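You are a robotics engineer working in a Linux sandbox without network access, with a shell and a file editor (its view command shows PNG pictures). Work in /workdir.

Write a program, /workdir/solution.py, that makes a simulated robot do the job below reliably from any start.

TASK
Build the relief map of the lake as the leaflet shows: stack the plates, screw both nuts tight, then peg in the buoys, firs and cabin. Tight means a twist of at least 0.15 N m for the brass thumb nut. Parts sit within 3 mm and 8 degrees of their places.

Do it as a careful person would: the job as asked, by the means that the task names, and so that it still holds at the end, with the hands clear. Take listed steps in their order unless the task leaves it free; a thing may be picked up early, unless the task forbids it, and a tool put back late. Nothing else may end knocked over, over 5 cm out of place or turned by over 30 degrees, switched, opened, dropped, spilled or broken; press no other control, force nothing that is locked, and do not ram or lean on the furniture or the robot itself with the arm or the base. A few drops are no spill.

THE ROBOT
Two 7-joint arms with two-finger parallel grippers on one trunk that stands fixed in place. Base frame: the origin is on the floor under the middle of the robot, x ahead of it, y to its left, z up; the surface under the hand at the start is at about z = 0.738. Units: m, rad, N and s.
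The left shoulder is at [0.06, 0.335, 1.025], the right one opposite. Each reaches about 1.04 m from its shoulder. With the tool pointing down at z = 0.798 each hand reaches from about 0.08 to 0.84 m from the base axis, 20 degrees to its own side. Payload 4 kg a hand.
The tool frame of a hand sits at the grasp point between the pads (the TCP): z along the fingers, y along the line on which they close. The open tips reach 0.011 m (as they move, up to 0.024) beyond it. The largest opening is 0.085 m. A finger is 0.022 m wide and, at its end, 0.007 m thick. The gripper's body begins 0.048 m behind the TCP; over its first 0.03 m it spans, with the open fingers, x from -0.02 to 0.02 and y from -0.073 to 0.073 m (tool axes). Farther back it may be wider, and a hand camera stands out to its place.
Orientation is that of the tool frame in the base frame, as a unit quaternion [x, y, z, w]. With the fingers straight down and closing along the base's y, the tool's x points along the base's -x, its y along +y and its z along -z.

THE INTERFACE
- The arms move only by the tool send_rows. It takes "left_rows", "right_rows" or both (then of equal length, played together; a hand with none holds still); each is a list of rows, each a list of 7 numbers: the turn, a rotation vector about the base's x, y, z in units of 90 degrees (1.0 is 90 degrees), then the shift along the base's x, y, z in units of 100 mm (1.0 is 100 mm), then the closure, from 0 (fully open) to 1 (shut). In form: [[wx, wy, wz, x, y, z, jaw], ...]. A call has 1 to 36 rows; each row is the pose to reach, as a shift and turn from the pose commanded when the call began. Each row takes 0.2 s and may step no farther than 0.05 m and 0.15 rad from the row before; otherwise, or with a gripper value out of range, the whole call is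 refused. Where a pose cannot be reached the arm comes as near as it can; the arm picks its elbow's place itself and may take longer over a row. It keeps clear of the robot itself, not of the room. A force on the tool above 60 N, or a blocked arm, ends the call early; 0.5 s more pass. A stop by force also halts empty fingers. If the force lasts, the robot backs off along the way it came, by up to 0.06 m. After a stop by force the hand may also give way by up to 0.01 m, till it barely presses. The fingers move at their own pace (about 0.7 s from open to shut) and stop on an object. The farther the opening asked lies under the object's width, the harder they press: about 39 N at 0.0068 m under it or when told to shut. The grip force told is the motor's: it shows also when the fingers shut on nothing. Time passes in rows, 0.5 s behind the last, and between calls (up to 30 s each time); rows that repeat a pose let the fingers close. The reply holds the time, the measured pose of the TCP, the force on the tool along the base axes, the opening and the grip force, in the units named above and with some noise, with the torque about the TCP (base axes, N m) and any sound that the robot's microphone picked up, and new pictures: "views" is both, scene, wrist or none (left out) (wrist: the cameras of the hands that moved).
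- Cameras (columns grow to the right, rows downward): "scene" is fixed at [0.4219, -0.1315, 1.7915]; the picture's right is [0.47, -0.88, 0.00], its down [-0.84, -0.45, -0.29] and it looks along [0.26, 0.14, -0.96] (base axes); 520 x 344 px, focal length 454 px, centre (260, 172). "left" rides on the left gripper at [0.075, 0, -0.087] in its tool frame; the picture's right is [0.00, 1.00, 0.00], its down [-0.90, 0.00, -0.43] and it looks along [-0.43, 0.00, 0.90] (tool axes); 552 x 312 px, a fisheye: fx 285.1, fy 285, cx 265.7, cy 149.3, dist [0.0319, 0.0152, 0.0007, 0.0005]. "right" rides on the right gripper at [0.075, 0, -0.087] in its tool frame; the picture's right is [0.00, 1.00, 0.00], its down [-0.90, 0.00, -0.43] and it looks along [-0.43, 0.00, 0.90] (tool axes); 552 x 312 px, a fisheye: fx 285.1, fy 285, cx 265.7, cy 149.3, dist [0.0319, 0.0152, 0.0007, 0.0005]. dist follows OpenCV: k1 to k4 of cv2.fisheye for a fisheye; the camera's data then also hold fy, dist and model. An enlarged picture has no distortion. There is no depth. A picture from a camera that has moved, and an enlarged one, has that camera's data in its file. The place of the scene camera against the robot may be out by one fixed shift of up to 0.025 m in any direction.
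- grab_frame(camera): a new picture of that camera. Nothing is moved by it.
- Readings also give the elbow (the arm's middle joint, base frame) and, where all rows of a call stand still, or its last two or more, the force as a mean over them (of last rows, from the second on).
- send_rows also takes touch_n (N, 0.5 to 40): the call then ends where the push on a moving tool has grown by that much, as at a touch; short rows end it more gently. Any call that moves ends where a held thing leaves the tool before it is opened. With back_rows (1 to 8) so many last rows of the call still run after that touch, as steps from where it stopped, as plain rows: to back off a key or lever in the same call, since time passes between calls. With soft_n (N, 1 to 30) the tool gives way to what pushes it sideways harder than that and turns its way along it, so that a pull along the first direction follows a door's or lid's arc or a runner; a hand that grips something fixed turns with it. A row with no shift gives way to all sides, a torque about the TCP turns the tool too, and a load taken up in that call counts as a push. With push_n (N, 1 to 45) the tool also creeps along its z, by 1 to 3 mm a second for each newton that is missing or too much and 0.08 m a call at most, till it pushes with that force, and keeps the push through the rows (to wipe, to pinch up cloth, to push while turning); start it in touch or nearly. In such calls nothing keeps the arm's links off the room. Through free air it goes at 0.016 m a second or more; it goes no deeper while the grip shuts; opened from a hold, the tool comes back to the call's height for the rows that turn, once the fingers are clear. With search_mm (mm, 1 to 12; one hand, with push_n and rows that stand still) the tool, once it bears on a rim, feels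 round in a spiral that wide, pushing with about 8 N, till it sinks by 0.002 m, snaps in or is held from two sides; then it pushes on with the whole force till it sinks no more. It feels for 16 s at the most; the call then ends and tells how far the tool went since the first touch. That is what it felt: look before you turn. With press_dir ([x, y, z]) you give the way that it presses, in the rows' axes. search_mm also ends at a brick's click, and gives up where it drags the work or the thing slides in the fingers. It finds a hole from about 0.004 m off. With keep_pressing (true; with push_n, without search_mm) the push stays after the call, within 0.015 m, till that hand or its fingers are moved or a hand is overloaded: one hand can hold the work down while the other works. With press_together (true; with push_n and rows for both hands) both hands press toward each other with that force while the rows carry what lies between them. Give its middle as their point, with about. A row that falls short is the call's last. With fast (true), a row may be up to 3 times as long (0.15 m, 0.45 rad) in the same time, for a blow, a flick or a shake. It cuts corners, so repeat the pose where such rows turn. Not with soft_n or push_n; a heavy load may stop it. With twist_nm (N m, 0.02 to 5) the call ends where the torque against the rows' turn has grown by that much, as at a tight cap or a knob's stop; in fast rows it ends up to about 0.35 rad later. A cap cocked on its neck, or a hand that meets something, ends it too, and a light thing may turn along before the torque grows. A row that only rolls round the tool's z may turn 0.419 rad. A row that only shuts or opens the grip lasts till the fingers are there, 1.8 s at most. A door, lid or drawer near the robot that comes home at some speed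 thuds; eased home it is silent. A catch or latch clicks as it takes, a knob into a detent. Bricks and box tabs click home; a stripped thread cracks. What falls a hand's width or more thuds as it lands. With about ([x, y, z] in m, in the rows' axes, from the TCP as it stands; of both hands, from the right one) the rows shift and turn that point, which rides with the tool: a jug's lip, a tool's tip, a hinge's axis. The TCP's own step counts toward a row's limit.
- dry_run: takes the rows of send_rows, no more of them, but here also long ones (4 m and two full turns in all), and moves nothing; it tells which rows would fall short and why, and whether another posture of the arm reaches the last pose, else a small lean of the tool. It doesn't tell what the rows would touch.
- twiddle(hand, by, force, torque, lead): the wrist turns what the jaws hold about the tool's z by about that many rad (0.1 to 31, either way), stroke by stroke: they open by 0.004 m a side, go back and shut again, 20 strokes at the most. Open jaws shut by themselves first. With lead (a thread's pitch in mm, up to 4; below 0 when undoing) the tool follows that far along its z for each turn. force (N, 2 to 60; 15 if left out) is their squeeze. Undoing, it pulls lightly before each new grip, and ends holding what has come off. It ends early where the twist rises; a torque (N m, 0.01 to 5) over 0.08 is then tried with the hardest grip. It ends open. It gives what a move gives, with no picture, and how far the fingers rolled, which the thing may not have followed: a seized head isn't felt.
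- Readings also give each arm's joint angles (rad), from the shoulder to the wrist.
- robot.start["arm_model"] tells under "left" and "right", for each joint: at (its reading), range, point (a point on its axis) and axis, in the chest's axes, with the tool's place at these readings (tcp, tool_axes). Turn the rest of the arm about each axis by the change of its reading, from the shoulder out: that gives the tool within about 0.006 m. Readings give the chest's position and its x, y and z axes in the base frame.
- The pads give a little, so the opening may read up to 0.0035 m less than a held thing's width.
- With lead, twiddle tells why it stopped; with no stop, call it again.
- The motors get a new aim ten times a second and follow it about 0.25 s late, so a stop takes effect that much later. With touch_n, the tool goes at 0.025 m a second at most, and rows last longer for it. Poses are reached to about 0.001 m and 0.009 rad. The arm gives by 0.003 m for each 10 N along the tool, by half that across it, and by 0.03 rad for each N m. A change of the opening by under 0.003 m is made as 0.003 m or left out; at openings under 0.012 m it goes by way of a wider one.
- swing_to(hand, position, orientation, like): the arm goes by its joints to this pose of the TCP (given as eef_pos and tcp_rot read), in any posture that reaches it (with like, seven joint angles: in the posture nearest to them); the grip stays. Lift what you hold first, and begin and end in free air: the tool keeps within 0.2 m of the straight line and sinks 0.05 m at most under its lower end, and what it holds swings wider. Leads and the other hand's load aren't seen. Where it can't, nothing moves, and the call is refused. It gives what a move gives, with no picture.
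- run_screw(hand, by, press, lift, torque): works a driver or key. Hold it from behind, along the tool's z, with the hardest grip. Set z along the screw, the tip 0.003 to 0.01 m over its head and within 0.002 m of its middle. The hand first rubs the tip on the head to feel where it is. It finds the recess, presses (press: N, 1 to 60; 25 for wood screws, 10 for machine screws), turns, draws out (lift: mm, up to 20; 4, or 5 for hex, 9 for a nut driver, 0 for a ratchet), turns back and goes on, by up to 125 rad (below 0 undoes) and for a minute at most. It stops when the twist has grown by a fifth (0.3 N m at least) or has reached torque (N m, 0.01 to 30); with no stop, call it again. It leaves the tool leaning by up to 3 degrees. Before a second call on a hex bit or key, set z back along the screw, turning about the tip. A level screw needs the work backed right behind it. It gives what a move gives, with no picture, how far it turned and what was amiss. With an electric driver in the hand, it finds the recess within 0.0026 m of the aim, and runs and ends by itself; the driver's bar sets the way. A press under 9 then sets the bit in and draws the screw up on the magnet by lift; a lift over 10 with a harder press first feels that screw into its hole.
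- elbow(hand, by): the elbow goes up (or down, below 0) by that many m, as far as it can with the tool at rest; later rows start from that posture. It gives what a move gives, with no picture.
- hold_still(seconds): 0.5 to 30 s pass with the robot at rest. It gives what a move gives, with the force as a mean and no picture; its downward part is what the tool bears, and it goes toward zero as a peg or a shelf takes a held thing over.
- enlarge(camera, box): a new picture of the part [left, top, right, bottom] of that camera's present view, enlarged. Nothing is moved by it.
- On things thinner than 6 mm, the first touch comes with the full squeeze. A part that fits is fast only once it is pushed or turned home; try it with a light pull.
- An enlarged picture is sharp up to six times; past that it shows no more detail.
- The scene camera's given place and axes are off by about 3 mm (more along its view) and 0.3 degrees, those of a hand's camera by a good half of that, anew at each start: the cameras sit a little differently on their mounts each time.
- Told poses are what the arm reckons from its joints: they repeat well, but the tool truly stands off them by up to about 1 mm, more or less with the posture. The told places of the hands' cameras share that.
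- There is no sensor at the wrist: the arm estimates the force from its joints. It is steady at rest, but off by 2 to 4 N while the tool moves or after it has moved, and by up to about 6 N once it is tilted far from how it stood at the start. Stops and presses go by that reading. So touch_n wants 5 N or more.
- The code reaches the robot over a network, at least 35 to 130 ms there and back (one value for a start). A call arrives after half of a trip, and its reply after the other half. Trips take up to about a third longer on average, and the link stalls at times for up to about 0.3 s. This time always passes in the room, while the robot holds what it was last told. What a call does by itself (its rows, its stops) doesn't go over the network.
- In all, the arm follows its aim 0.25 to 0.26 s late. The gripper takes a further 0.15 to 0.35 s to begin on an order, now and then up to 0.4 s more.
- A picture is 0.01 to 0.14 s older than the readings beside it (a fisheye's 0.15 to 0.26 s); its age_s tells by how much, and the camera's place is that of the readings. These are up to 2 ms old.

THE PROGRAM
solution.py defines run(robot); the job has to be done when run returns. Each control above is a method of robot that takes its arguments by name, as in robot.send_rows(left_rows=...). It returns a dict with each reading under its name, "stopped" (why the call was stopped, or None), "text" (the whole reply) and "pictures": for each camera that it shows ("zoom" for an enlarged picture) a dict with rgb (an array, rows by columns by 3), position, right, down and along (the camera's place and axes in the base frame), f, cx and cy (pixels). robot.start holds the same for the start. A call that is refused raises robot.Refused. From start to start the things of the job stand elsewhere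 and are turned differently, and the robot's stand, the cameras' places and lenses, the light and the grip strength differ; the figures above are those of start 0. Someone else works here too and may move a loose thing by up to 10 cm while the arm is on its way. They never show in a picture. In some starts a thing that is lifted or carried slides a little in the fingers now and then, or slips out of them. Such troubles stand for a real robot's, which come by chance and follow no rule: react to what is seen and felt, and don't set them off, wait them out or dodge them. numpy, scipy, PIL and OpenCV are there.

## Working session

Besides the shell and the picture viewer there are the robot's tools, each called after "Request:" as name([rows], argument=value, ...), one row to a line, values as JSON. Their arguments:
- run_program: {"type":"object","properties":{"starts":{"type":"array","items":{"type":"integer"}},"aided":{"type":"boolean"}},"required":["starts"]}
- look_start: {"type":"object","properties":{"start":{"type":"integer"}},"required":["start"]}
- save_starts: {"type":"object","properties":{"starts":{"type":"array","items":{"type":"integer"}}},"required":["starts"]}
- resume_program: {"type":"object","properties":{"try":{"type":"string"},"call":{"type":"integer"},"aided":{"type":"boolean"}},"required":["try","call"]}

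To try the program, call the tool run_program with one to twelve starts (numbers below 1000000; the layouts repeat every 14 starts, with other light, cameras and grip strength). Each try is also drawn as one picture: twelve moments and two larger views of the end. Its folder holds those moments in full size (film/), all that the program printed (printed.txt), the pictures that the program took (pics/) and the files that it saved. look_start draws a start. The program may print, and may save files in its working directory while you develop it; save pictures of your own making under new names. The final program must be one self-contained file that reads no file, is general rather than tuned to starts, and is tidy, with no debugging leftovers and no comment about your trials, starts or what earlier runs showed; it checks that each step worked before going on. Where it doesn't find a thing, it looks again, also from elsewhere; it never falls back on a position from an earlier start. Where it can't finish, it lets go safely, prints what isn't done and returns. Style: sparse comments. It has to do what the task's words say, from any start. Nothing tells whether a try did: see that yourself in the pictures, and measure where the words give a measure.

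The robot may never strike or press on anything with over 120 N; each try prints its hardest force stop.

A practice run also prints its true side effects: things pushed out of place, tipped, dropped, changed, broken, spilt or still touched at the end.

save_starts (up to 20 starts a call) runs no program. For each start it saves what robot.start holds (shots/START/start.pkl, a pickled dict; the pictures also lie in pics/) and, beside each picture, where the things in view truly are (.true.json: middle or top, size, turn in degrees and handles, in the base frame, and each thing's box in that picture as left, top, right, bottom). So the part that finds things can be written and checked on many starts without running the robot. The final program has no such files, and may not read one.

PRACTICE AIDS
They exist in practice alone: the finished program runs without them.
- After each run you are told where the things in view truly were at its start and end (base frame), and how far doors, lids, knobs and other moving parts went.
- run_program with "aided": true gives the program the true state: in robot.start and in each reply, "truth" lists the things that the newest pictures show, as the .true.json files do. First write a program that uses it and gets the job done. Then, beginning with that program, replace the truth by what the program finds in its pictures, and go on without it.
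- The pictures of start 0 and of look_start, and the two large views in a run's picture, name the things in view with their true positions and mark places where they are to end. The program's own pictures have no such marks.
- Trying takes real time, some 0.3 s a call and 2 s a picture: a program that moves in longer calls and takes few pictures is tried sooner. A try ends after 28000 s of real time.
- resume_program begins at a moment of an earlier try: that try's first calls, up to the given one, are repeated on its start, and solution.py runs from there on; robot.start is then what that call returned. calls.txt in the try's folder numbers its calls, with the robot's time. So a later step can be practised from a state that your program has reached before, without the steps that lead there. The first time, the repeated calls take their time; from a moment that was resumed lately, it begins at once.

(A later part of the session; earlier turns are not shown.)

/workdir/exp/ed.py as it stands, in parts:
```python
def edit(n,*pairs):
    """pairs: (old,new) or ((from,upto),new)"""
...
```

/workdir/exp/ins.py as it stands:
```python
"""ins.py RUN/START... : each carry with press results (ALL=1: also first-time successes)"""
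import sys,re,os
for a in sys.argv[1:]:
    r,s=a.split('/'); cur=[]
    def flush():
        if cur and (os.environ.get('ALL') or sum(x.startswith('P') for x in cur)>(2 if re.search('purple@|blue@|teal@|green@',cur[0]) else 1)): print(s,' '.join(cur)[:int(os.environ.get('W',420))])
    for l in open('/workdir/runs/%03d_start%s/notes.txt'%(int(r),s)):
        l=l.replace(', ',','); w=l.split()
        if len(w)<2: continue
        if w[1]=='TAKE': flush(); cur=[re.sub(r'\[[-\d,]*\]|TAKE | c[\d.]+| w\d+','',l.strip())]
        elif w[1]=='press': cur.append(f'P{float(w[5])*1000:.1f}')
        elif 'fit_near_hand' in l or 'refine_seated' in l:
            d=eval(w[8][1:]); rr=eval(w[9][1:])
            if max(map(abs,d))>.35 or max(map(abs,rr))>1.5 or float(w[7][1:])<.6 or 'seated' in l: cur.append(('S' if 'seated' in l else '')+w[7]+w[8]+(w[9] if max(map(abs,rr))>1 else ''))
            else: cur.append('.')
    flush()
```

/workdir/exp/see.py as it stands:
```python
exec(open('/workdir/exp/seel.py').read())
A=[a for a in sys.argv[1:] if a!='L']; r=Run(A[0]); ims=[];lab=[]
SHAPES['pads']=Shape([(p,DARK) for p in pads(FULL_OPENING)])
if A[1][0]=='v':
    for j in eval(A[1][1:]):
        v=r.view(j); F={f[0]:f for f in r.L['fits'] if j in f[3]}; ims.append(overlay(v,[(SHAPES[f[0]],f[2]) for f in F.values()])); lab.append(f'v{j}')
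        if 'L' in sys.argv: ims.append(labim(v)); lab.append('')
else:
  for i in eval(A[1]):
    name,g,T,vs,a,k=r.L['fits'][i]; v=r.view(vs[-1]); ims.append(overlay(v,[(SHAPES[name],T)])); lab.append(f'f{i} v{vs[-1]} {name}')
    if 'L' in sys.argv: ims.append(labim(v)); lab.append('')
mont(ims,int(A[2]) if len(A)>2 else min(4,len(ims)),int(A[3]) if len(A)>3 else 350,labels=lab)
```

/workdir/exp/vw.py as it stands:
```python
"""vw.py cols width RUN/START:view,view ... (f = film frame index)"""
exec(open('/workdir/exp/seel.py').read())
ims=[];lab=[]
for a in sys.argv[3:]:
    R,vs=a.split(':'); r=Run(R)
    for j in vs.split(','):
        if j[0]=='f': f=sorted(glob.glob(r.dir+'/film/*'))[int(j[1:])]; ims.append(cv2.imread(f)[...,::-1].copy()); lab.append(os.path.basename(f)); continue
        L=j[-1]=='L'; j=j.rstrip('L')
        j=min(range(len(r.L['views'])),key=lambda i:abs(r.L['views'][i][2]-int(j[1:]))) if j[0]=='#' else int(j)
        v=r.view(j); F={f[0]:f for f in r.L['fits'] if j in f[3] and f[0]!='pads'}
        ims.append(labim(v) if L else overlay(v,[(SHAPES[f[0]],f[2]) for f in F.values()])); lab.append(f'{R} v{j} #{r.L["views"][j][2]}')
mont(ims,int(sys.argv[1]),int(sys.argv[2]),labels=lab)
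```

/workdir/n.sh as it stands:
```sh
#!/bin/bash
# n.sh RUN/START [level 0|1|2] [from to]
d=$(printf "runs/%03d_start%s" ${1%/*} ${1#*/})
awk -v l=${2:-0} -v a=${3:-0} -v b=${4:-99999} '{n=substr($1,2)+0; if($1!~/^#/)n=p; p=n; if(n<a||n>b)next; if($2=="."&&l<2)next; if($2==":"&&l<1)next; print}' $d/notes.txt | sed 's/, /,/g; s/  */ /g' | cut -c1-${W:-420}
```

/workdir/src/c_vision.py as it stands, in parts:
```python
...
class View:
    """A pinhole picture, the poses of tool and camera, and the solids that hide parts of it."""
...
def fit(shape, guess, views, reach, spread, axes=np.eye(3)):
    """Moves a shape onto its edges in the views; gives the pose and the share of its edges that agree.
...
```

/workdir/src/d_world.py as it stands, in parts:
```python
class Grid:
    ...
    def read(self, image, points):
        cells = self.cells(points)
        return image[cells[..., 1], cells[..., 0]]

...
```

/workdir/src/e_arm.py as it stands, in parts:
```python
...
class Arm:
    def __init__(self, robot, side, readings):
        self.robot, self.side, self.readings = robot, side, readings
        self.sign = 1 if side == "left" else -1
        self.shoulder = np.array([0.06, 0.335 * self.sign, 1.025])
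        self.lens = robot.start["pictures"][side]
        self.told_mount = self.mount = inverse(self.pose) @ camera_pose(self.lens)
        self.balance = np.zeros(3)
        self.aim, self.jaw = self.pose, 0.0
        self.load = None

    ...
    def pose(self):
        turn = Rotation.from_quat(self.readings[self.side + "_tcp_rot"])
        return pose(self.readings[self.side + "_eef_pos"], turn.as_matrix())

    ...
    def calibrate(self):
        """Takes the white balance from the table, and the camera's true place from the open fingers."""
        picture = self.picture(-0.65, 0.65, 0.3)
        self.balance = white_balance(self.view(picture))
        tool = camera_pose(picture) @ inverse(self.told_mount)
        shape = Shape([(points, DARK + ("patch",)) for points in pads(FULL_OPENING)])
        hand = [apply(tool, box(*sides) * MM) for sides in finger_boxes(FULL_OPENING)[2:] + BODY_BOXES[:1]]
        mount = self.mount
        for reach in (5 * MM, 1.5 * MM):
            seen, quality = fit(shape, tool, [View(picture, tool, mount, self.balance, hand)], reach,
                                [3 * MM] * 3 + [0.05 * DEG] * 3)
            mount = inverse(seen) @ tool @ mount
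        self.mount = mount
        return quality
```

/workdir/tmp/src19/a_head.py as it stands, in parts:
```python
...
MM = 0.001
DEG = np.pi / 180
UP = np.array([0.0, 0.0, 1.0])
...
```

View /workdir/tmp/m.png

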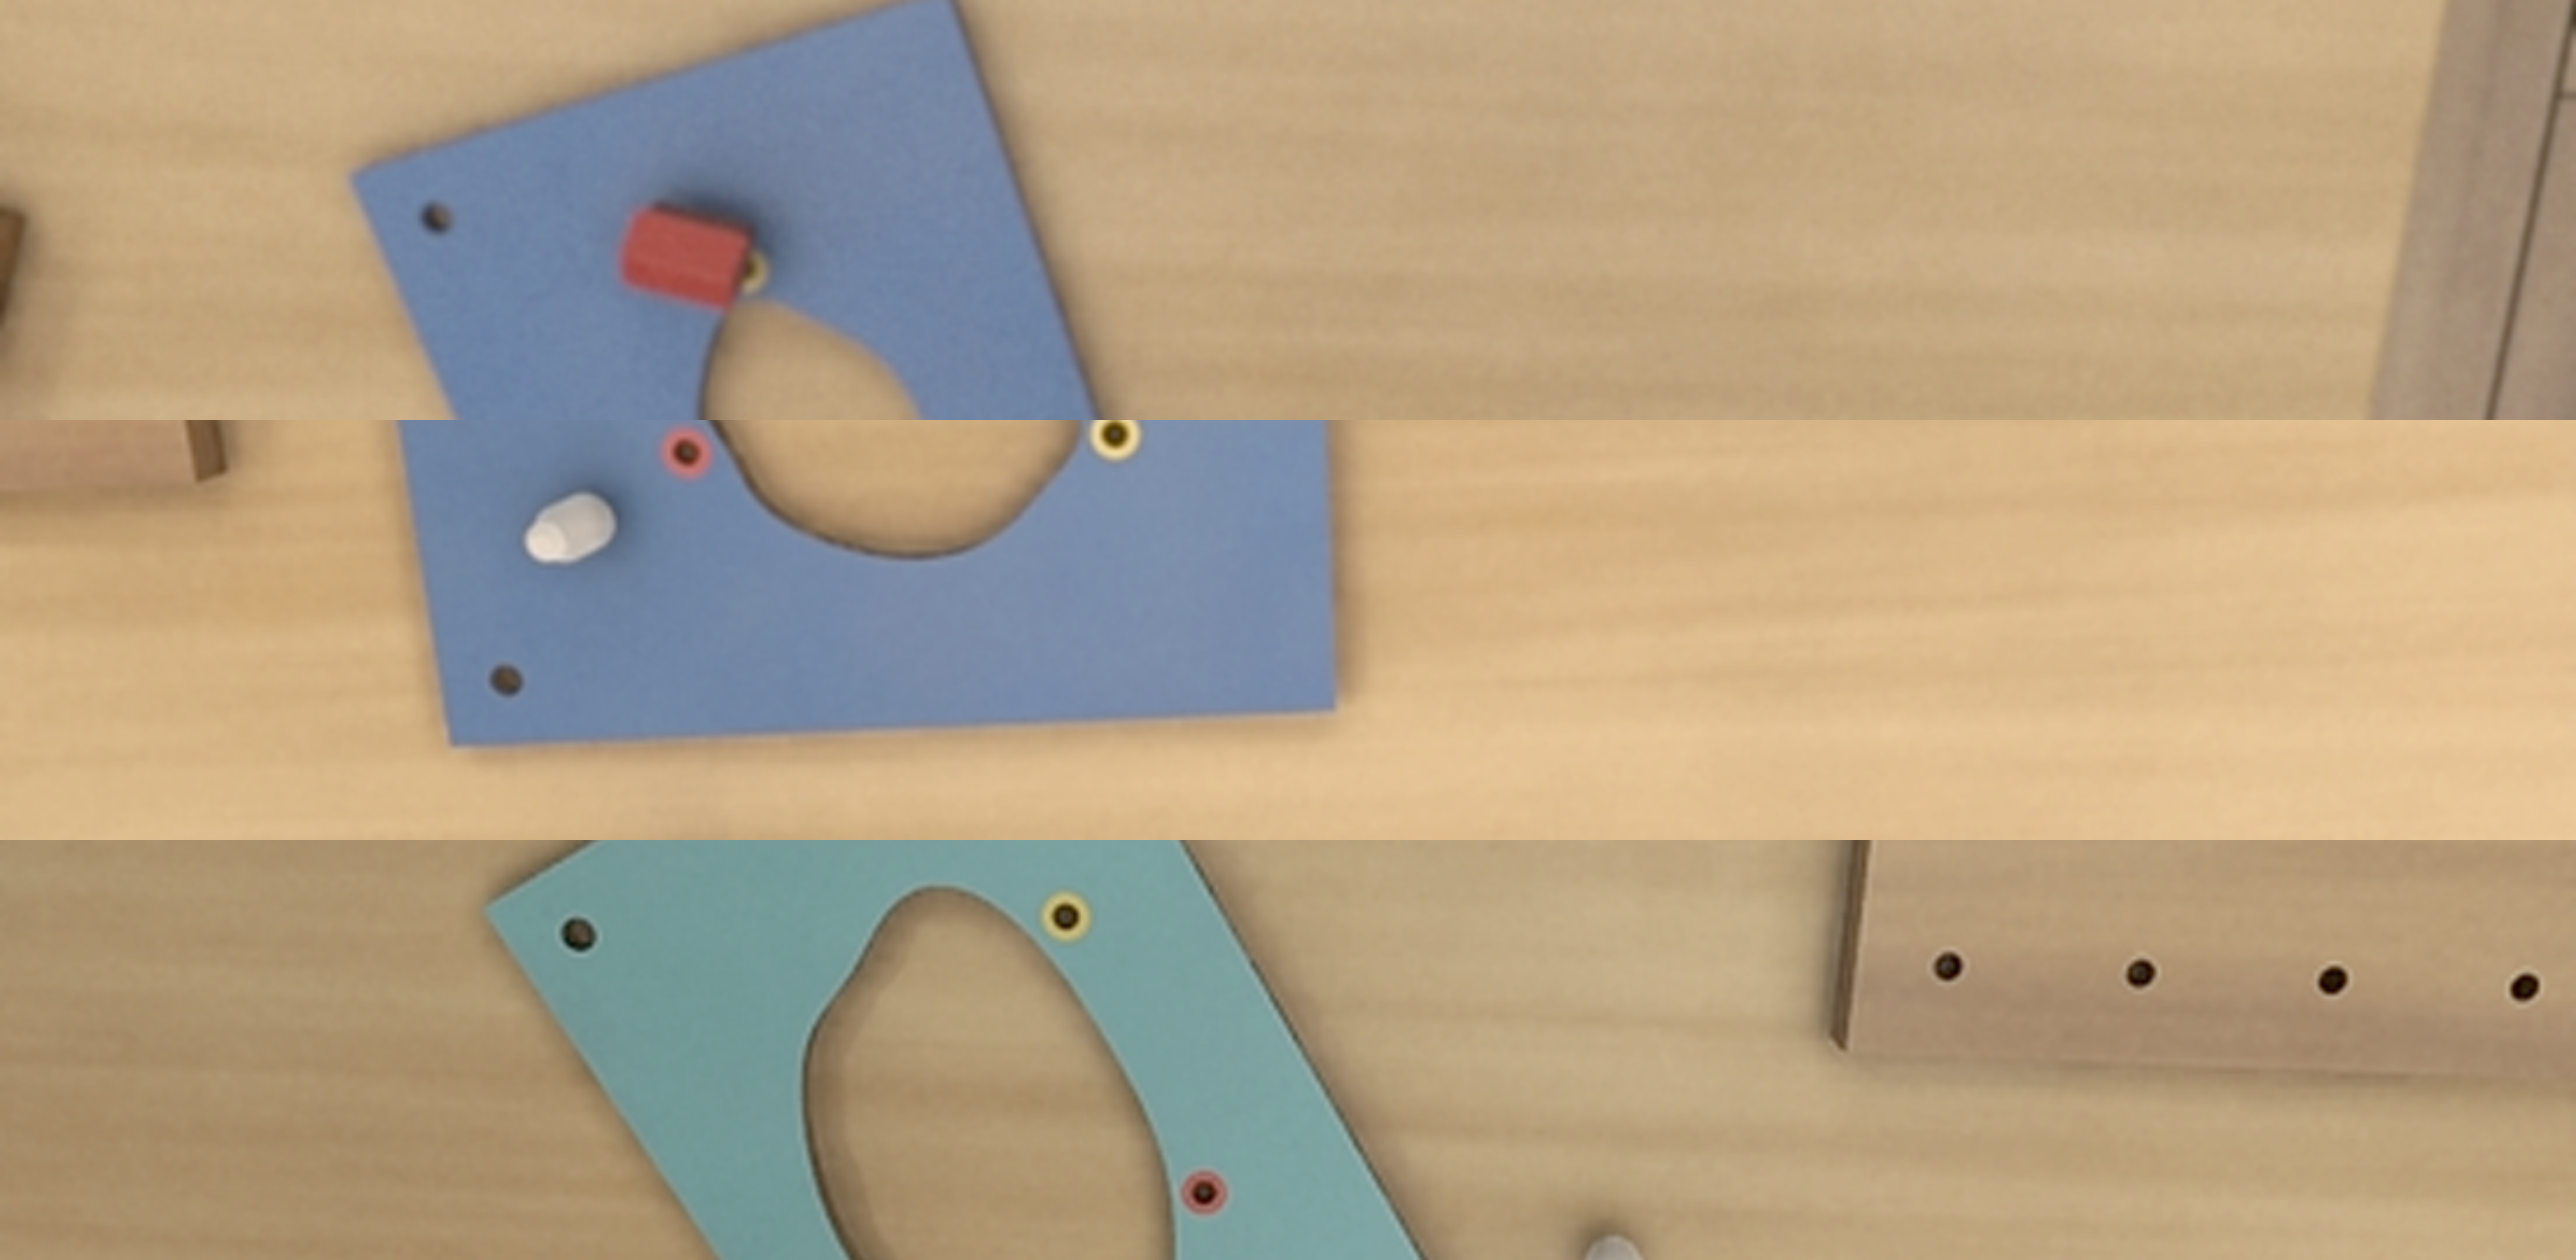

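```bash
cd /workdir && cat > tmp/e.py <<'E'
exec(open('exp/ed.py').read())
edit('e_arm',(("        mount = self.mount\n        for reach in (5","        return quality"),'''        fits = []
        for depth in (-6 * MM, 0, 6 * MM):
            mount = self.told_mount @ pose(depth * UP)
            for reach in (5 * MM, 4 * MM, 1.5 * MM):
                seen, quality = fit(shape, tool, [View(picture, tool, mount, self.balance, hand)], reach,
                                    [4 * MM] * 3 + [0.05 * DEG] * 3)
                mount = inverse(seen) @ tool @ mount
            fits.append((quality, mount))
        quality, self.mount = max(fits, key=lambda result: result[0])
'''))
E
cat exp/ed.py; python3 tmp/e.py; tail -18 src/e_arm.py; W=200 ./n.sh 21/48 2 46 115 | grep -vE "search_board|JOINTS" | sed -E 's/ T \[[^]]*\]//' | awk '{n=substr($1,2)+0} n<53||(n>72&&n<91)||n>109'
```

```text
def edit(n,*pairs):
    """pairs: (old,new) or ((from,upto),new)"""
    p=f'/workdir/src/{n}.py'; s=open(p).read()
    for a,b in pairs:
        if isinstance(a,tuple): i=s.index(a[0]); j=s.index(a[1],i); s=s[:i]+b+s[j:]
        else:
            assert s.count(a)==1,(n,a,s.count(a)); s=s.replace(a,b)
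    open(p,'w').write(s)

    def calibrate(self):
        """Takes the white balance from the table, and the camera's true place from the open fingers."""
        picture = self.picture(-0.65, 0.65, 0.3)
        self.balance = white_balance(self.view(picture))
        tool = camera_pose(picture) @ inverse(self.told_mount)
        shape = Shape([(points, DARK + ("patch",)) for points in pads(FULL_OPENING)])
        hand = [apply(tool, box(*sides) * MM) for sides in finger_boxes(FULL_OPENING)[2:] + BODY_BOXES[:1]]
        fits = []
        for depth in (-6 * MM, 0, 6 * MM):
            mount = self.told_mount @ pose(depth * UP)
            for reach in (5 * MM, 4 * MM, 1.5 * MM):
                seen, quality = fit(shape, tool, [View(picture, tool, mount, self.balance, hand)], reach,
                                    [4 * MM] * 3 + [0.05 * DEG] * 3)
                mount = inverse(seen) @ tool @ mount
            fits.append((quality, mount))
        quality, self.mount = max(fits, key=lambda result: result[0])
        return quality
#46 . l rows8 t 100.4 [698.5,117.4,826.4] F [-3.1,-0.7,-1.4] w 85.1 0.1 
#47 : fit 21 fit_board base [22,23] q0.90 d[0.5,0.5,0.1] r[-0.0,0.1,-0.1]
#48 . l rows13 t 104.1 [697.4,375.2,820.9] F [0.4,-2.4,-1.2] w 85.1 0.0 
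#50 . l rows8 t 106.4 [757.6,378.7,814.4] F [-1.5,1.8,0.8] w 85.1 0.1 
#51 : fit 22 fit_board purple [24,25] q0.00 d[0.0,0.0,0.0] r[0.0,0.0,0.0]
#51 TROUBLE the purple board is not where it was
#51 : at run:1901 stack:1744 fetch:1623 inspect:1501 refine_board:709 Trouble('the purple board is not where it was')
#51 RECOVER
#52 . l rows2 t 107.8 [757.6,378.7,814.5] F [-1.5,1.8,0.8] w 85.1 0.1 
#73 . r rows12 t 136.5 [470.5,-459.8,1029.9] F [-1.0,1.6,1.4] w 85.1 0.1 
#73 : fit 23 fit_board purple [26,27,28,29,30,31,32,33,34,35,36,37] q0.00 d[0.0,0.0,0.0] r[0.0,0.0,0.0]
#73 : fit 26 fit_board blue [26,27,28,29,30,31,32,33,34,35,36,37] q0.97 d[-0.0,-0.1,-0.2] r[-0.0,-0.0,0.0]
#73 : fit 27 fit_board teal [26,27,28,29,30,31,32,33,34,35,36,37] q0.95 d[-0.0,0.2,-0.1] r[0.1,0.1,-0.0]
#73 : fit 28 fit_board green [26,27,28,29,30,31,32,33,34,35,36,37] q0.93 d[-0.2,-0.1,0.0] r[-0.1,0.1,-0.0]
#73 : fit 29 fit_board base [26,27,28,29,30,31,32,33,34,35,36,37] q0.77 d[-0.5,-0.5,-0.1] r[0.0,0.0,0.0]
#73 : fit 30 fit_board rack [26,27,28,29,30,31,32,33,34,35,36,37] q0.93 d[-0.2,-0.2,-0.8] r[-0.2,0.0,0.1]
#73 : fit 31 fit_board leaflet [26,27,28,29,30,31,32,33,34,35,36,37] q0.76 d[-0.3,0.5,0.9] r[-0.1,0.1,-0.0]
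#73 survey = () 7s
#73 : state 4
#73 world 0.7415 purple@[778,451,742] blue@[565,-111,741] teal@[554,382,742] green@[735,-117,741] base@[712,128,743] rack@[547,122,740] leaflet@[876,93,743] white@[661,420,741] white@[710,-293,741] ca
#73 STACK purple
#73 plan purple@[778,451,742] () = [left c1.5 g0.1 w52 h-85 l0 -> base [668,116] h-88 l0] 0s
#74 . l rows19 t 147.9 [639.0,114.9,826.4] F [-1.9,0.4,-0.1] w 85.1 0.0 
#76 . l rows8 t 150.2 [697.6,116.6,826.8] F [-1.7,0.6,-1.0] w 85.1 0.0 
#77 : fit 32 fit_board base [38,39] q0.93 d[0.3,0.4,0.4] r[0.0,0.0,-0.0]
#78 . l rows14 t 154.1 [706.1,432.9,821.2] F [-2.3,-1.6,-0.1] w 85.1 0.0 
#80 . l rows8 t 156.5 [765.0,438.8,814.2] F [-1.4,-0.5,0.3] w 85.1 0.1 
#81 : fit 33 fit_board purple [40,41] q0.97 d[1.0,-0.2,0.5] r[0.0,0.4,0.0]
#81 TAKE purple@[779,451,742] [left c1.6 g0.1 w52 h-85 l-0 -> base [669,116] h-88 l0]
#82 . l rows5 t 158.8 [765.8,439.3,822.6] F [0.3,1.4,-1.5] w 60.4 0.1 
#83 . l rows7 t 160.8 [737.0,435.9,823.0] F [1.2,0.7,1.0] w 60.4 0.1 
#84 . l rows18 {'touch_n': 12} t 164.9 [736.9,436.0,764.5] F [-1.1,1.0,-0.4] w 60.4 0.1 
#85 : fit 34 fit_near_hand purple [42] q1.00 d[0.1,0.2,-0.1] r[0.1,-0.2,0.0]
#86 . l rows2 t 167.3 [737.0,436.0,764.7] F [-0.2,-0.5,2.8] w 52.8 40.8 
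#87 . l rows8 t 169.6 [737.0,436.2,833.4] F [-1.2,0.9,-1.2] w 52.8 39.9 
#88 . l rows15 t 172.4 [669.2,118.5,832.5] F [-0.4,-0.5,-0.2] w 34.8 1.9 stopped in row 12 (left hand): the held thing left the tool; the commanded pose is now the measured one
#88 . TEXT {"left joints allow a turn about the tool's z of": [2.269,-4.538],'stopped in row 12 (left hand)': 'the held thing left the tool; the commanded pose is now the measured one'}
#88 TROUBLE the left hand did not arrive: stopped in row 12 (left hand): the held thing left the tool; the commanded pose is now the measured one
#88 : at run:1901 stack:1745 put:1712 bring:1649 travel:1440 glide:973 Trouble('the left hand did not arrive: stopped in row 12 (left hand): the held thing left the tool; the commanded pose is now the
#88 RECOVER
#89 . l rows2 t 174.0 [669.3,118.3,832.4] F [0.0,0.2,-0.5] w 40.1 0.1 
#90 . r rows2 t 175.1 [470.5,-459.8,1030.1] F [-0.2,1.2,1.0] w 85.1 0.1 
#90 : state 5
#110 . r rows12 t 202.7 [470.4,-460.2,1030.0] F [-0.1,2.1,0.9] w 85.1 0.1 
#110 : fit 35 fit_board purple [43,44,45,46,47,48,49,50,51,52,53,54] q0.00 d[0.0,0.0,0.0] r[0.0,0.0,0.0]
#110 : fit 38 fit_board blue [43,44,45,46,47,48,49,50,51,52,53,54] q0.98 d[0.0,-0.0,-0.1] r[-0.1,-0.0,-0.0]
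#110 : fit 39 fit_board teal [43,44,45,46,47,48,49,50,51,52,53,54] q0.95 d[0.1,-0.2,0.1] r[-0.2,-0.0,0.0]
#110 : fit 40 fit_board green [43,44,45,46,47,48,49,50,51,52,53,54] q0.85 d[-0.0,-0.4,0.5] r[0.0,0.1,0.0]
#110 : fit 41 fit_board rack [43,44,45,46,47,48,49,50,51,52,53,54] q0.89 d[-0.1,-0.2,-0.3] r[-0.4,0.1,-0.1]
#110 : fit 42 fit_board leaflet [43,44,45,46,47,48,49,50,51,52,53,54] q0.75 d[-0.2,-0.5,0.7] r[-0.0,0.1,0.0]
#110 survey = () 8s
#110 : state 6
#110 world 0.7416 purple@[732,141,774] blue@[565,-111,741] teal@[554,382,742] green@[735,-117,741] base@[712,129,743] rack@[547,122,740] leaflet@[876,93,743] white@[660,419,742] white@[709,-293,742] c
#110 STACK purple
#110 plan purple@[732,141,774] () = [left c1.5 g0.1 w52 h-96 l10 -> base [669,116] h-88 l0] 0s
#111 . l rows19 t 214.4 [638.5,115.5,826.9] F [-1.8,-2.3,0.9] w 85.1 0.0 
#113 . l rows8 t 216.8 [698.6,117.4,828.6] F [-0.4,-0.3,0.5] w 85.1 0.0 
#114 : fit 43 fit_board base [55,56] q0.38 d[0.5,0.1,0.6] r[-0.0,0.0,-0.1]
#114 TROUBLE the base board is not where it was
#114 : at run:1901 stack:1744 fetch:1622 measure_seat:1641 refine_board:709 Trouble('the base board is not where it was')
#114 RECOVER
#115 . l rows2 t 218.3 [698.6,117.4,828.6] F [-0.4,-0.3,0.4] w 85.1 0.2 
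```

```bash
cd /workdir && python3 exp/vw.py 3 450 21/48:55,50,f11; W=330 ./n.sh 21/44 1 893 955 | grep -vE "search_board|fit_board (rack|leaf)"
```

```text
#896 : fit 160 fit_board green [215,216] q1.00 d[0.3,-0.4,-0.2] r[0.0,-0.0,-0.2]
#896 : fit 161 refine_seated nut [215,216] q0.95 d[0.2,0.1,-0.9] r[0.0,-0.0,-0.1]
#896 : state 24
#896 PEG (white,purple,(-15.4000,8.8000))
#896 plan white@[667,262,745] () = [left c1.8 g0.7 w12 h-16 l20 -> purple [734,122] h29 l20] 2s
#900 : fit 162 refine_part white [217,218] q1.00 d[0.0,-0.0,0.3] r[0.0,-0.0,-0.0]
#900 refine_part white@[668,262,745] (,) = 1s
#900 TAKE white@[668,262,745] [left c1.8 g0.7 w12 h-15 l20 -> purple [734,122] h29 l20]
#903 : fit 163 fit_near_hand white [219] q0.94 d[0.2,-0.2,-0.1] r[0.1,-0.0,0.0]
#909 : fit 164 fit_board green [220,221] q0.96 d[0.1,-0.4,0.0] r[0.0,0.0,-0.2]
#909 : fit 165 fit_board purple [220,221] q1.00 d[-0.2,1.0,-0.0] r[0.0,-0.0,-0.1]
#910 : fit 166 fit_near_hand white [222] q0.91 d[-0.3,-0.0,0.1] r[0.2,-0.6,-0.0]
#913 : fit 167 fit_near_hand white [223] q0.90 d[-0.2,-0.1,0.0] r[-0.2,0.4,0.0]
#914 press 0.0012 10 = -0.0005 0s
#915 : fit 168 fit_near_hand white [224] q0.77 d[-0.0,0.0,-0.0] r[0.0,-0.0,-0.0]
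#915 : fit 169 fit_near_hand white [224] q0.71 d[0.0,0.1,-0.0] r[0.0,-0.1,-0.0]
#921 : fit 170 fit_board green [225,226] q0.98 d[-0.0,0.3,-0.0] r[-0.0,0.0,-0.1]
#921 : fit 171 refine_seated white [225,226] q0.36 d[1.5,0.5,-0.5] r[-0.6,1.0,0.2]
#921 TROUBLE the white buoy does not sit in its hole
#921 : at run:1901 peg:1780 Trouble('the white buoy does not sit in its hole')
#921 RECOVER
#923 : state 25
#943 : fit 172 fit_board green [227,228,229,230,231,232,233,234,235,236,237,238] q0.83 d[-0.9,0.9,0.2] r[-0.0,0.0,0.0]
#943 survey = () 9s
#943 : state 26
#943 world 0.745 purple@[728,110,760] blue@[728,110,768] teal@[728,110,776] green@[728,110,784] base@[728,109,748] rack@[541,116,745] leaflet@[867,129,746] white@[934,407,745] white@[727,130,782]tilt90 cabin@[570,330,745] red@[561,115,752] red@[523,160,752] yellow@[517,76,752] yellow@[624,60,745] fir@[614,388,745] fir@[513,34,75
#943 PEG (white,purple,(-15.4000,8.8000))
#943 CLEAR_AWAY white@[727,130,782]tilt90
#943 plan white@[727,130,782]tilt90 (,) = [left c4.2 g0.3 w12 h-9 l5 -> table [322,40] h-54 l5] 9s
#943 plan white@[727,130,782]tilt90 (,) (white@[934,407,745],cabin@[570,330,745],red@[561,115,752],red@[523,160,752],yellow@[517,76,752],yellow@[624,60,745],fir@[614,388,745],fir@[513,34,752],fir@[327,-62,745]) = [left c4.2 g0.3 w12 h-9 l5 -> table [467,329] h6 l5] 9s
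#947 : fit 177 refine_part white [239,240] q0.45 d[-0.1,0.2,-2.2] r[-0.0,-0.0,-0.1]
#947 refine_part white@[746,127,766] (,) = 1s
#947 plan white@[746,127,766] (,) = [left c0.8 g0.7 w12 h1 l5 -> rack [550,34] h-34 l5] 1s
#951 : fit 178 refine_part white [241,242] q0.35 d[0.1,0.3,-1.9] r[-0.0,0.0,0.0]
#951 refine_part white@[747,127,766] (,) = 1s
#951 TAKE white@[747,127,766] [left c0.9 g0.9 w12 h0 l5 -> rack [547,36] h-34 l5]
#954 : fit 179 fit_near_hand white [243] q0.39 d[-0.6,0.1,0.3] r[-0.0,0.0,0.0]
#954 TROUBLE the white buoy has moved
#954 : at run:1901 peg:1775 handiest:1761 clear_away:1726 fetch:1627 take:1565 Trouble('the white buoy has moved')
#954 RECOVER
```

View /workdir/tmp/m.png

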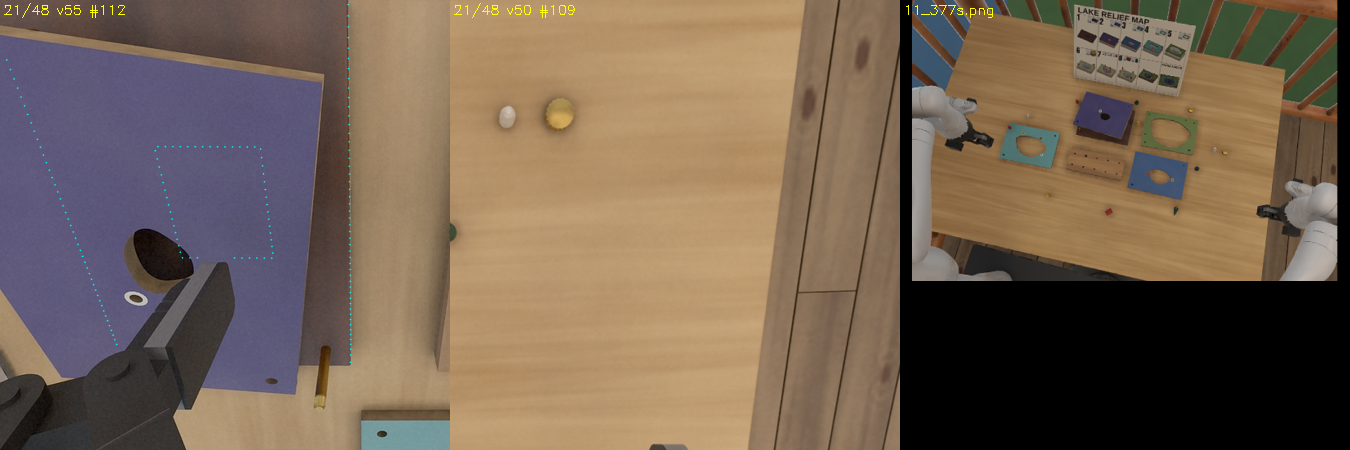

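```bash
cd /workdir && cat exp/crop.py | head -20; C=915-954 R=0.03 python3 exp/crop.py 21/44 745,127,785
```

```text
"""crop.py RUN/START x,y,z ... : crops of first-survey views (or calls A-B via env C) round points"""
exec(open('/workdir/exp/seel.py').read())
r=Run(sys.argv[1]); lo,hi=map(int,os.environ.get('C',f"0-{r.L['states'][1][0]}").split('-'))
pad={i for f in r.L['fits'] if f[0]=='pads' for i in f[3]}
ids=[i for i,v in enumerate(r.L['views']) if lo<=v[2]<=hi and i not in pad and i+1 not in pad]; V=[r.view(i) for i in ids]; ims=[];lab=[]
for a in sys.argv[2:]:
    P=np.array(eval(a))*MM
    for i,v in zip(ids,V):
        p=v.project(P); h=int(v.scale(P)*float(os.environ.get('R',.025)))
        if np.all((p>0)&(p<552)):
            ims.append(np.hstack([cv2.resize(cv2.getRectSubPix(I.astype('u1'),(2*h,2*h),tuple(np.round(p).astype(float))),(150,150),interpolation=0) for I in (v.rgb,labim(v))])); cv2.putText(ims[-1],str(i),(2,12),0,.45,(255,255,0))
ims=ims[:16]; ims+=[ims[0]*0]*(-len(ims)%4); cv2.imwrite('/workdir/tmp/m.png',np.vstack([np.hstack(ims[i:i+4]) for i in range(0,len(ims),4)])[...,::-1])
```

View /workdir/tmp/m.png

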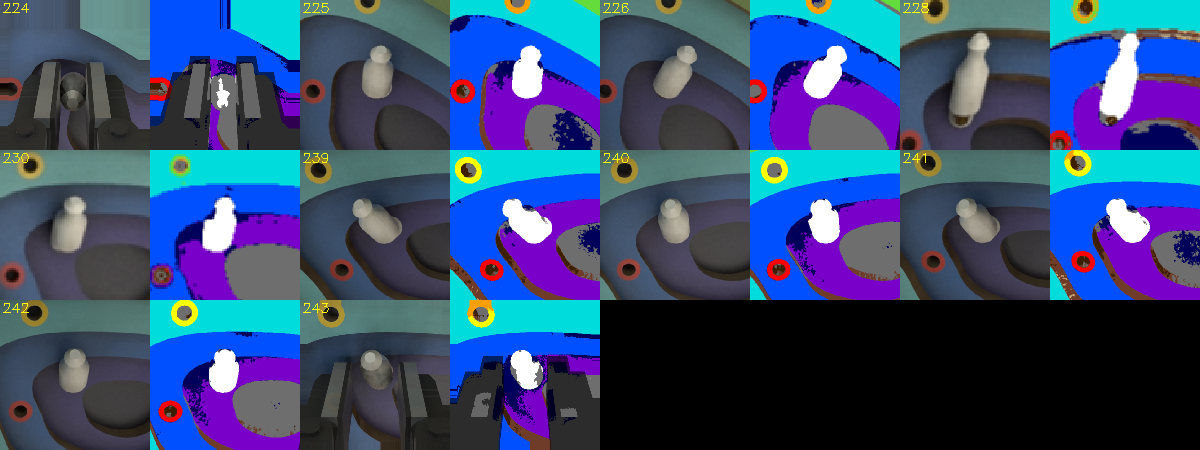

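```bash
cd /workdir && W=200 ./n.sh 21/44 2 911 918 | grep -v JOINTS | grep -v ": fit"; python3 exp/see.py 21/44 "v[221,222,223,224]" 4 380; ALL=1 python3 exp/ins.py 21/49 | tail -12 | cut -c1-200
```

```text
#911 . l rows7 t 2243.3 [734.0,122.5,844.4] F [-0.6,-0.9,0.3] T [0.3,-0.36,0.03] w 12.0 36.8 
#912 . l rows14 {'touch_n': 12} t 2246.8 [734.2,122.3,808.2] F [0.2,-1.1,0.4] T [0.19,-0.01,0.03] w 12.0 36.7 
#914 . l rows12 {'touch_n': 10} t 2250.1 [733.7,121.9,799.8] F [-0.6,-0.7,1.1] T [0.41,-0.24,0.03] w 12.0 36.5 
#914 press 0.0012 10 = -0.0005 0s
#916 . l rows2 t 2251.6 [733.8,121.8,800.0] F [-0.7,-0.8,1.1] T [0.44,-0.24,0.01] w 16.5 0.0 
#917 . l rows11 t 2254.4 [734.0,122.3,850.4] F [-0.7,-1.6,0.1] T [0.42,-0.04,0.05] w 16.5 0.0 
#918 . l rows7 t 2256.5 [748.2,95.8,850.3] F [-1.0,-1.4,1.4] T [0.51,-0.09,-0.06] w 85.1 0.1 
49 #273 nut@ [right g0.4 h14 l30 -> base  h32 l30] . . . P1.0 q0.88d[-0.8,-0.5,0.1] Sq1.00d[0.1,0.1,-0.2] Sq0.99d[-0.1,0.1,-1.9] Sq1.00d[0.1,-0.0,-1.6] Sq1.00d[0.2,0.2,-1.6]
49 #483 nut@ [right g0.4 h-0 l40 -> base  h17 l40] . . . . . P-0.2 . . Sq0.99d[0.1,0.1,0.9] Sq1.00d[0.0,0.1,-0.8] Sq1.00d[0.0,-0.0,-0.6] Sq1.00d[0.1,-0.0,-0.7]
49 #666 white@ [right g0.9 h-0 l30 -> purple  h17 l30] . . . P0.0 . Sq1.00d[0.4,0.4,1.4]
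49 #692 red@ [left g0.6 h-30 l20 -> blue  h-59 l20] . . q0.95d[-0.1,0.4,0.0] P-0.3 q0.94d[0.1,-0.5,-0.0] Sq1.00d[-0.2,0.3,-0.1]
49 #718 yellow@ [right g1.5 h31 l20 -> blue  h31 l20] . q0.71d[-0.4,0.0,0.1] q0.66d[-0.4,0.1,0.1] . P0.5 . q0.84d[-0.5,-0.4,0.0]r[-0.7,1.1,-0.0] Sq1.00d[0.2,0.4,-0.2]
49 #744 white@ [left g1.7 h-30 l10 -> teal  h-14 l10] . q0.68d[-0.1,-0.4,-0.0] q0.76d[-0.2,-0.4,-0.1] q0.81d[0.2,0.6,-0.1] P-0.0 q0.92d[-0.5,0.4,0.2] Sq1.00d[0.1,0.1,0.2]
49 #769 red@ [left g0.6 h29 l30 -> teal  h-29 l30] q0.77d[-0.2,0.4,-0.0] . . P-0.4 . Sq0.99d[-0.2,0.5,-0.6]
49 #794 yellow@ [left g0.9 h-16 l30 -> teal  h1 l30] . . . P-0.0 . Sq0.95d[0.3,0.1,1.0]
49 #820 fir@ [right g0.8 h30 l30 -> green  h31 l30] . . . P5.8 . . . P0.4 . Sq0.99d[0.2,0.2,0.1]
49 #852 fir@ [left g1.2 h-90 l20 -> green  h-14 l20] q0.91d[0.4,-0.4,-0.1] . . . P0.3 . . Sq0.99d[-0.4,-0.4,0.7]
49 #877 fir@ [left g0.7 h-30 l0 -> green  h-14 l0] q0.97d[0.7,0.1,-0.4] q0.98d[0.7,-0.2,-0.8] . P1.6 q0.87d[0.6,-0.1,0.2]r[-0.4,-1.9,-0.0] . P1.5 . . P1.4 q0.53d[-0.1,0.0,0.1] q0.51d[-0.1,0.0,0.1] Sq0
49 #912 cabin@ [left g0.4 h-74 l10 -> green  h2 l10] . q0.97d[-0.5,0.2,0.1] . P-0.1 . Sq0.90d[0.3,-0.5,-0.6]
```

View /workdir/tmp/m.png

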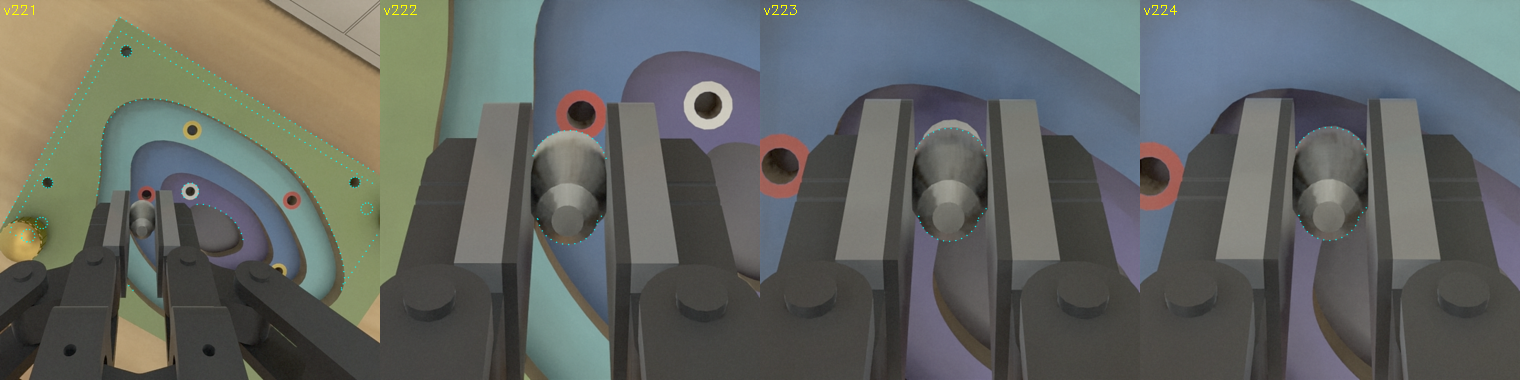

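```bash
cd /workdir && W=220 ./n.sh 21/44 2 252 262 | grep -v JOINTS | sed -E 's/ T \[[^]]*\]//'; W=220 ./n.sh 21/50 1 206 216; for s in 42 44 45 46 47 50 52; do python3 exp/ins.py 21/$s | grep -v nut | cut -c1-210; done
```

```text
#252 . r rows19 {'touch_n': 12} t 559.7 [697.9,-138.2,772.0] F [1.1,-0.4,1.2] w 21.6 0.0 
#253 : fit 73 fit_near_hand green [90] q0.92 d[0.1,0.0,0.2] r[-0.1,-0.2,-0.0]
#254 . r rows2 t 561.6 [698.0,-138.2,772.1] F [0.8,-0.6,1.2] w 13.7 36.4 
#255 . r rows8 t 563.8 [698.0,-138.2,841.4] F [0.8,-0.8,-1.5] w 13.7 36.9 
#256 . r rows12 t 566.8 [664.3,90.8,840.7] F [1.5,-1.7,-1.2] w 13.7 36.9 
#257 : fit 74 fit_near_hand green [91] q0.86 d[0.8,-2.8,-0.1] r[-0.2,0.0,-2.2]
#257 TROUBLE the green plate has slid too far
#257 : at run:1901 stack:1745 put:1712 bring:1653 Trouble('the green plate has slid too far')
#257 RECOVER
#258 . l rows2 t 568.4 [469.3,460.0,1030.2] F [0.5,-0.3,0.0] w 25.5 0.0 
#259 . r rows17 t 572.6 [509.7,-32.3,841.6] F [1.9,0.2,0.6] w 13.7 36.9 
#260 . r rows16 {'touch_n': 12} t 576.4 [510.2,-31.5,792.6] F [0.0,0.9,-0.4] w 13.7 36.6 
#261 . r rows26 {'touch_n': 6} t 582.2 [510.1,-31.8,772.2] F [0.2,-0.1,0.7] w 13.7 37.3 
#261 press 0.0010 6 = 0.0008 0s
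#262 . r rows2 t 583.6 [510.0,-32.0,771.1] F [0.6,-0.1,1.2] w 18.5 0.1 
#207 : fit 67 fit_board green [82,83] q0.96 d[-0.3,-0.1,-0.8] r[0.4,-0.1,0.2]
#207 TAKE green@[743,-207,733] [right c1.5 g0.8 w14 h93 l5 -> base [658,23] h88 l5]
#211 : fit 68 fit_near_hand green [84] q0.94 d[-0.0,-0.2,0.4] r[-0.3,0.0,-0.2]
#215 : fit 69 fit_near_hand green [85] q0.88 d[0.7,-0.9,-0.5] r[-0.5,0.2,-1.3]
#215 TROUBLE the green plate has slid too far
#215 : at run:1901 stack:1745 put:1712 bring:1653 Trouble('the green plate has slid too far')
#215 RECOVER
42 #126 blue@ [right g0.2 h91 l5 -> base  h91 l5] . q0.97d[-0.1,-0.7,-0.5] . P0.8 q0.99d[-0.0,0.1,-0.1]r[1.7,0.4,0.0] P0.0 . P0.3
44 #72 purple@ [left g0.1 h-93 l-0 -> base  h-90 l0] . q0.96d[-0.0,0.1,-0.8] . P0.7 q0.96d[-0.0,-0.3,0.3]r[-1.7,-0.6,-0.0] P0.1 . P0.3
44 #127 blue@ [left g0.2 h-62 l5 -> base  h-90 l5] . q0.97d[-0.1,-0.6,-0.7] . P0.8 q1.00d[-0.0,0.2,-0.6]r[2.0,0.8,-0.1] P-0.5 . P0.2
44 #293 green@ [left g0.2 h13 l-0 -> base  h91 l-0] q0.96d[0.4,-0.2,-0.2] q0.92d[0.2,-1.0,-0.3] . P0.5 q0.90d[0.2,-0.3,1.7]r[-0.9,-1.9,0.0] P0.3 . P0.8
45 #155 blue@ [left g0.7 h-90 l5 -> base  h-93 l5] . q0.95d[0.3,1.2,-0.4]r[-0.1,0.3,1.2] q1.00d[0.4,0.1,-0.6] P0.6 . P0.9 . P0.2
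47 #144 blue@ [left g0.7 h-63 l5 -> base  h-88 l5] q1.00d[0.0,-0.1,-0.4] q1.00d[0.6,-1.7,-0.6]r[0.0,0.1,-1.2] . P0.7 q1.00d[-0.1,0.2,0.3]r[1.6,0.3,0.1] P-0.4 . P-0.1
52 #105 blue@ [right g0.7 h87 l5 -> base  h88 l5] . q0.99d[0.4,-2.2,-1.1]r[0.2,0.0,-1.4] . P4.4 q0.99d[-0.1,-0.7,-1.1] P0.2 . P-0.3
```

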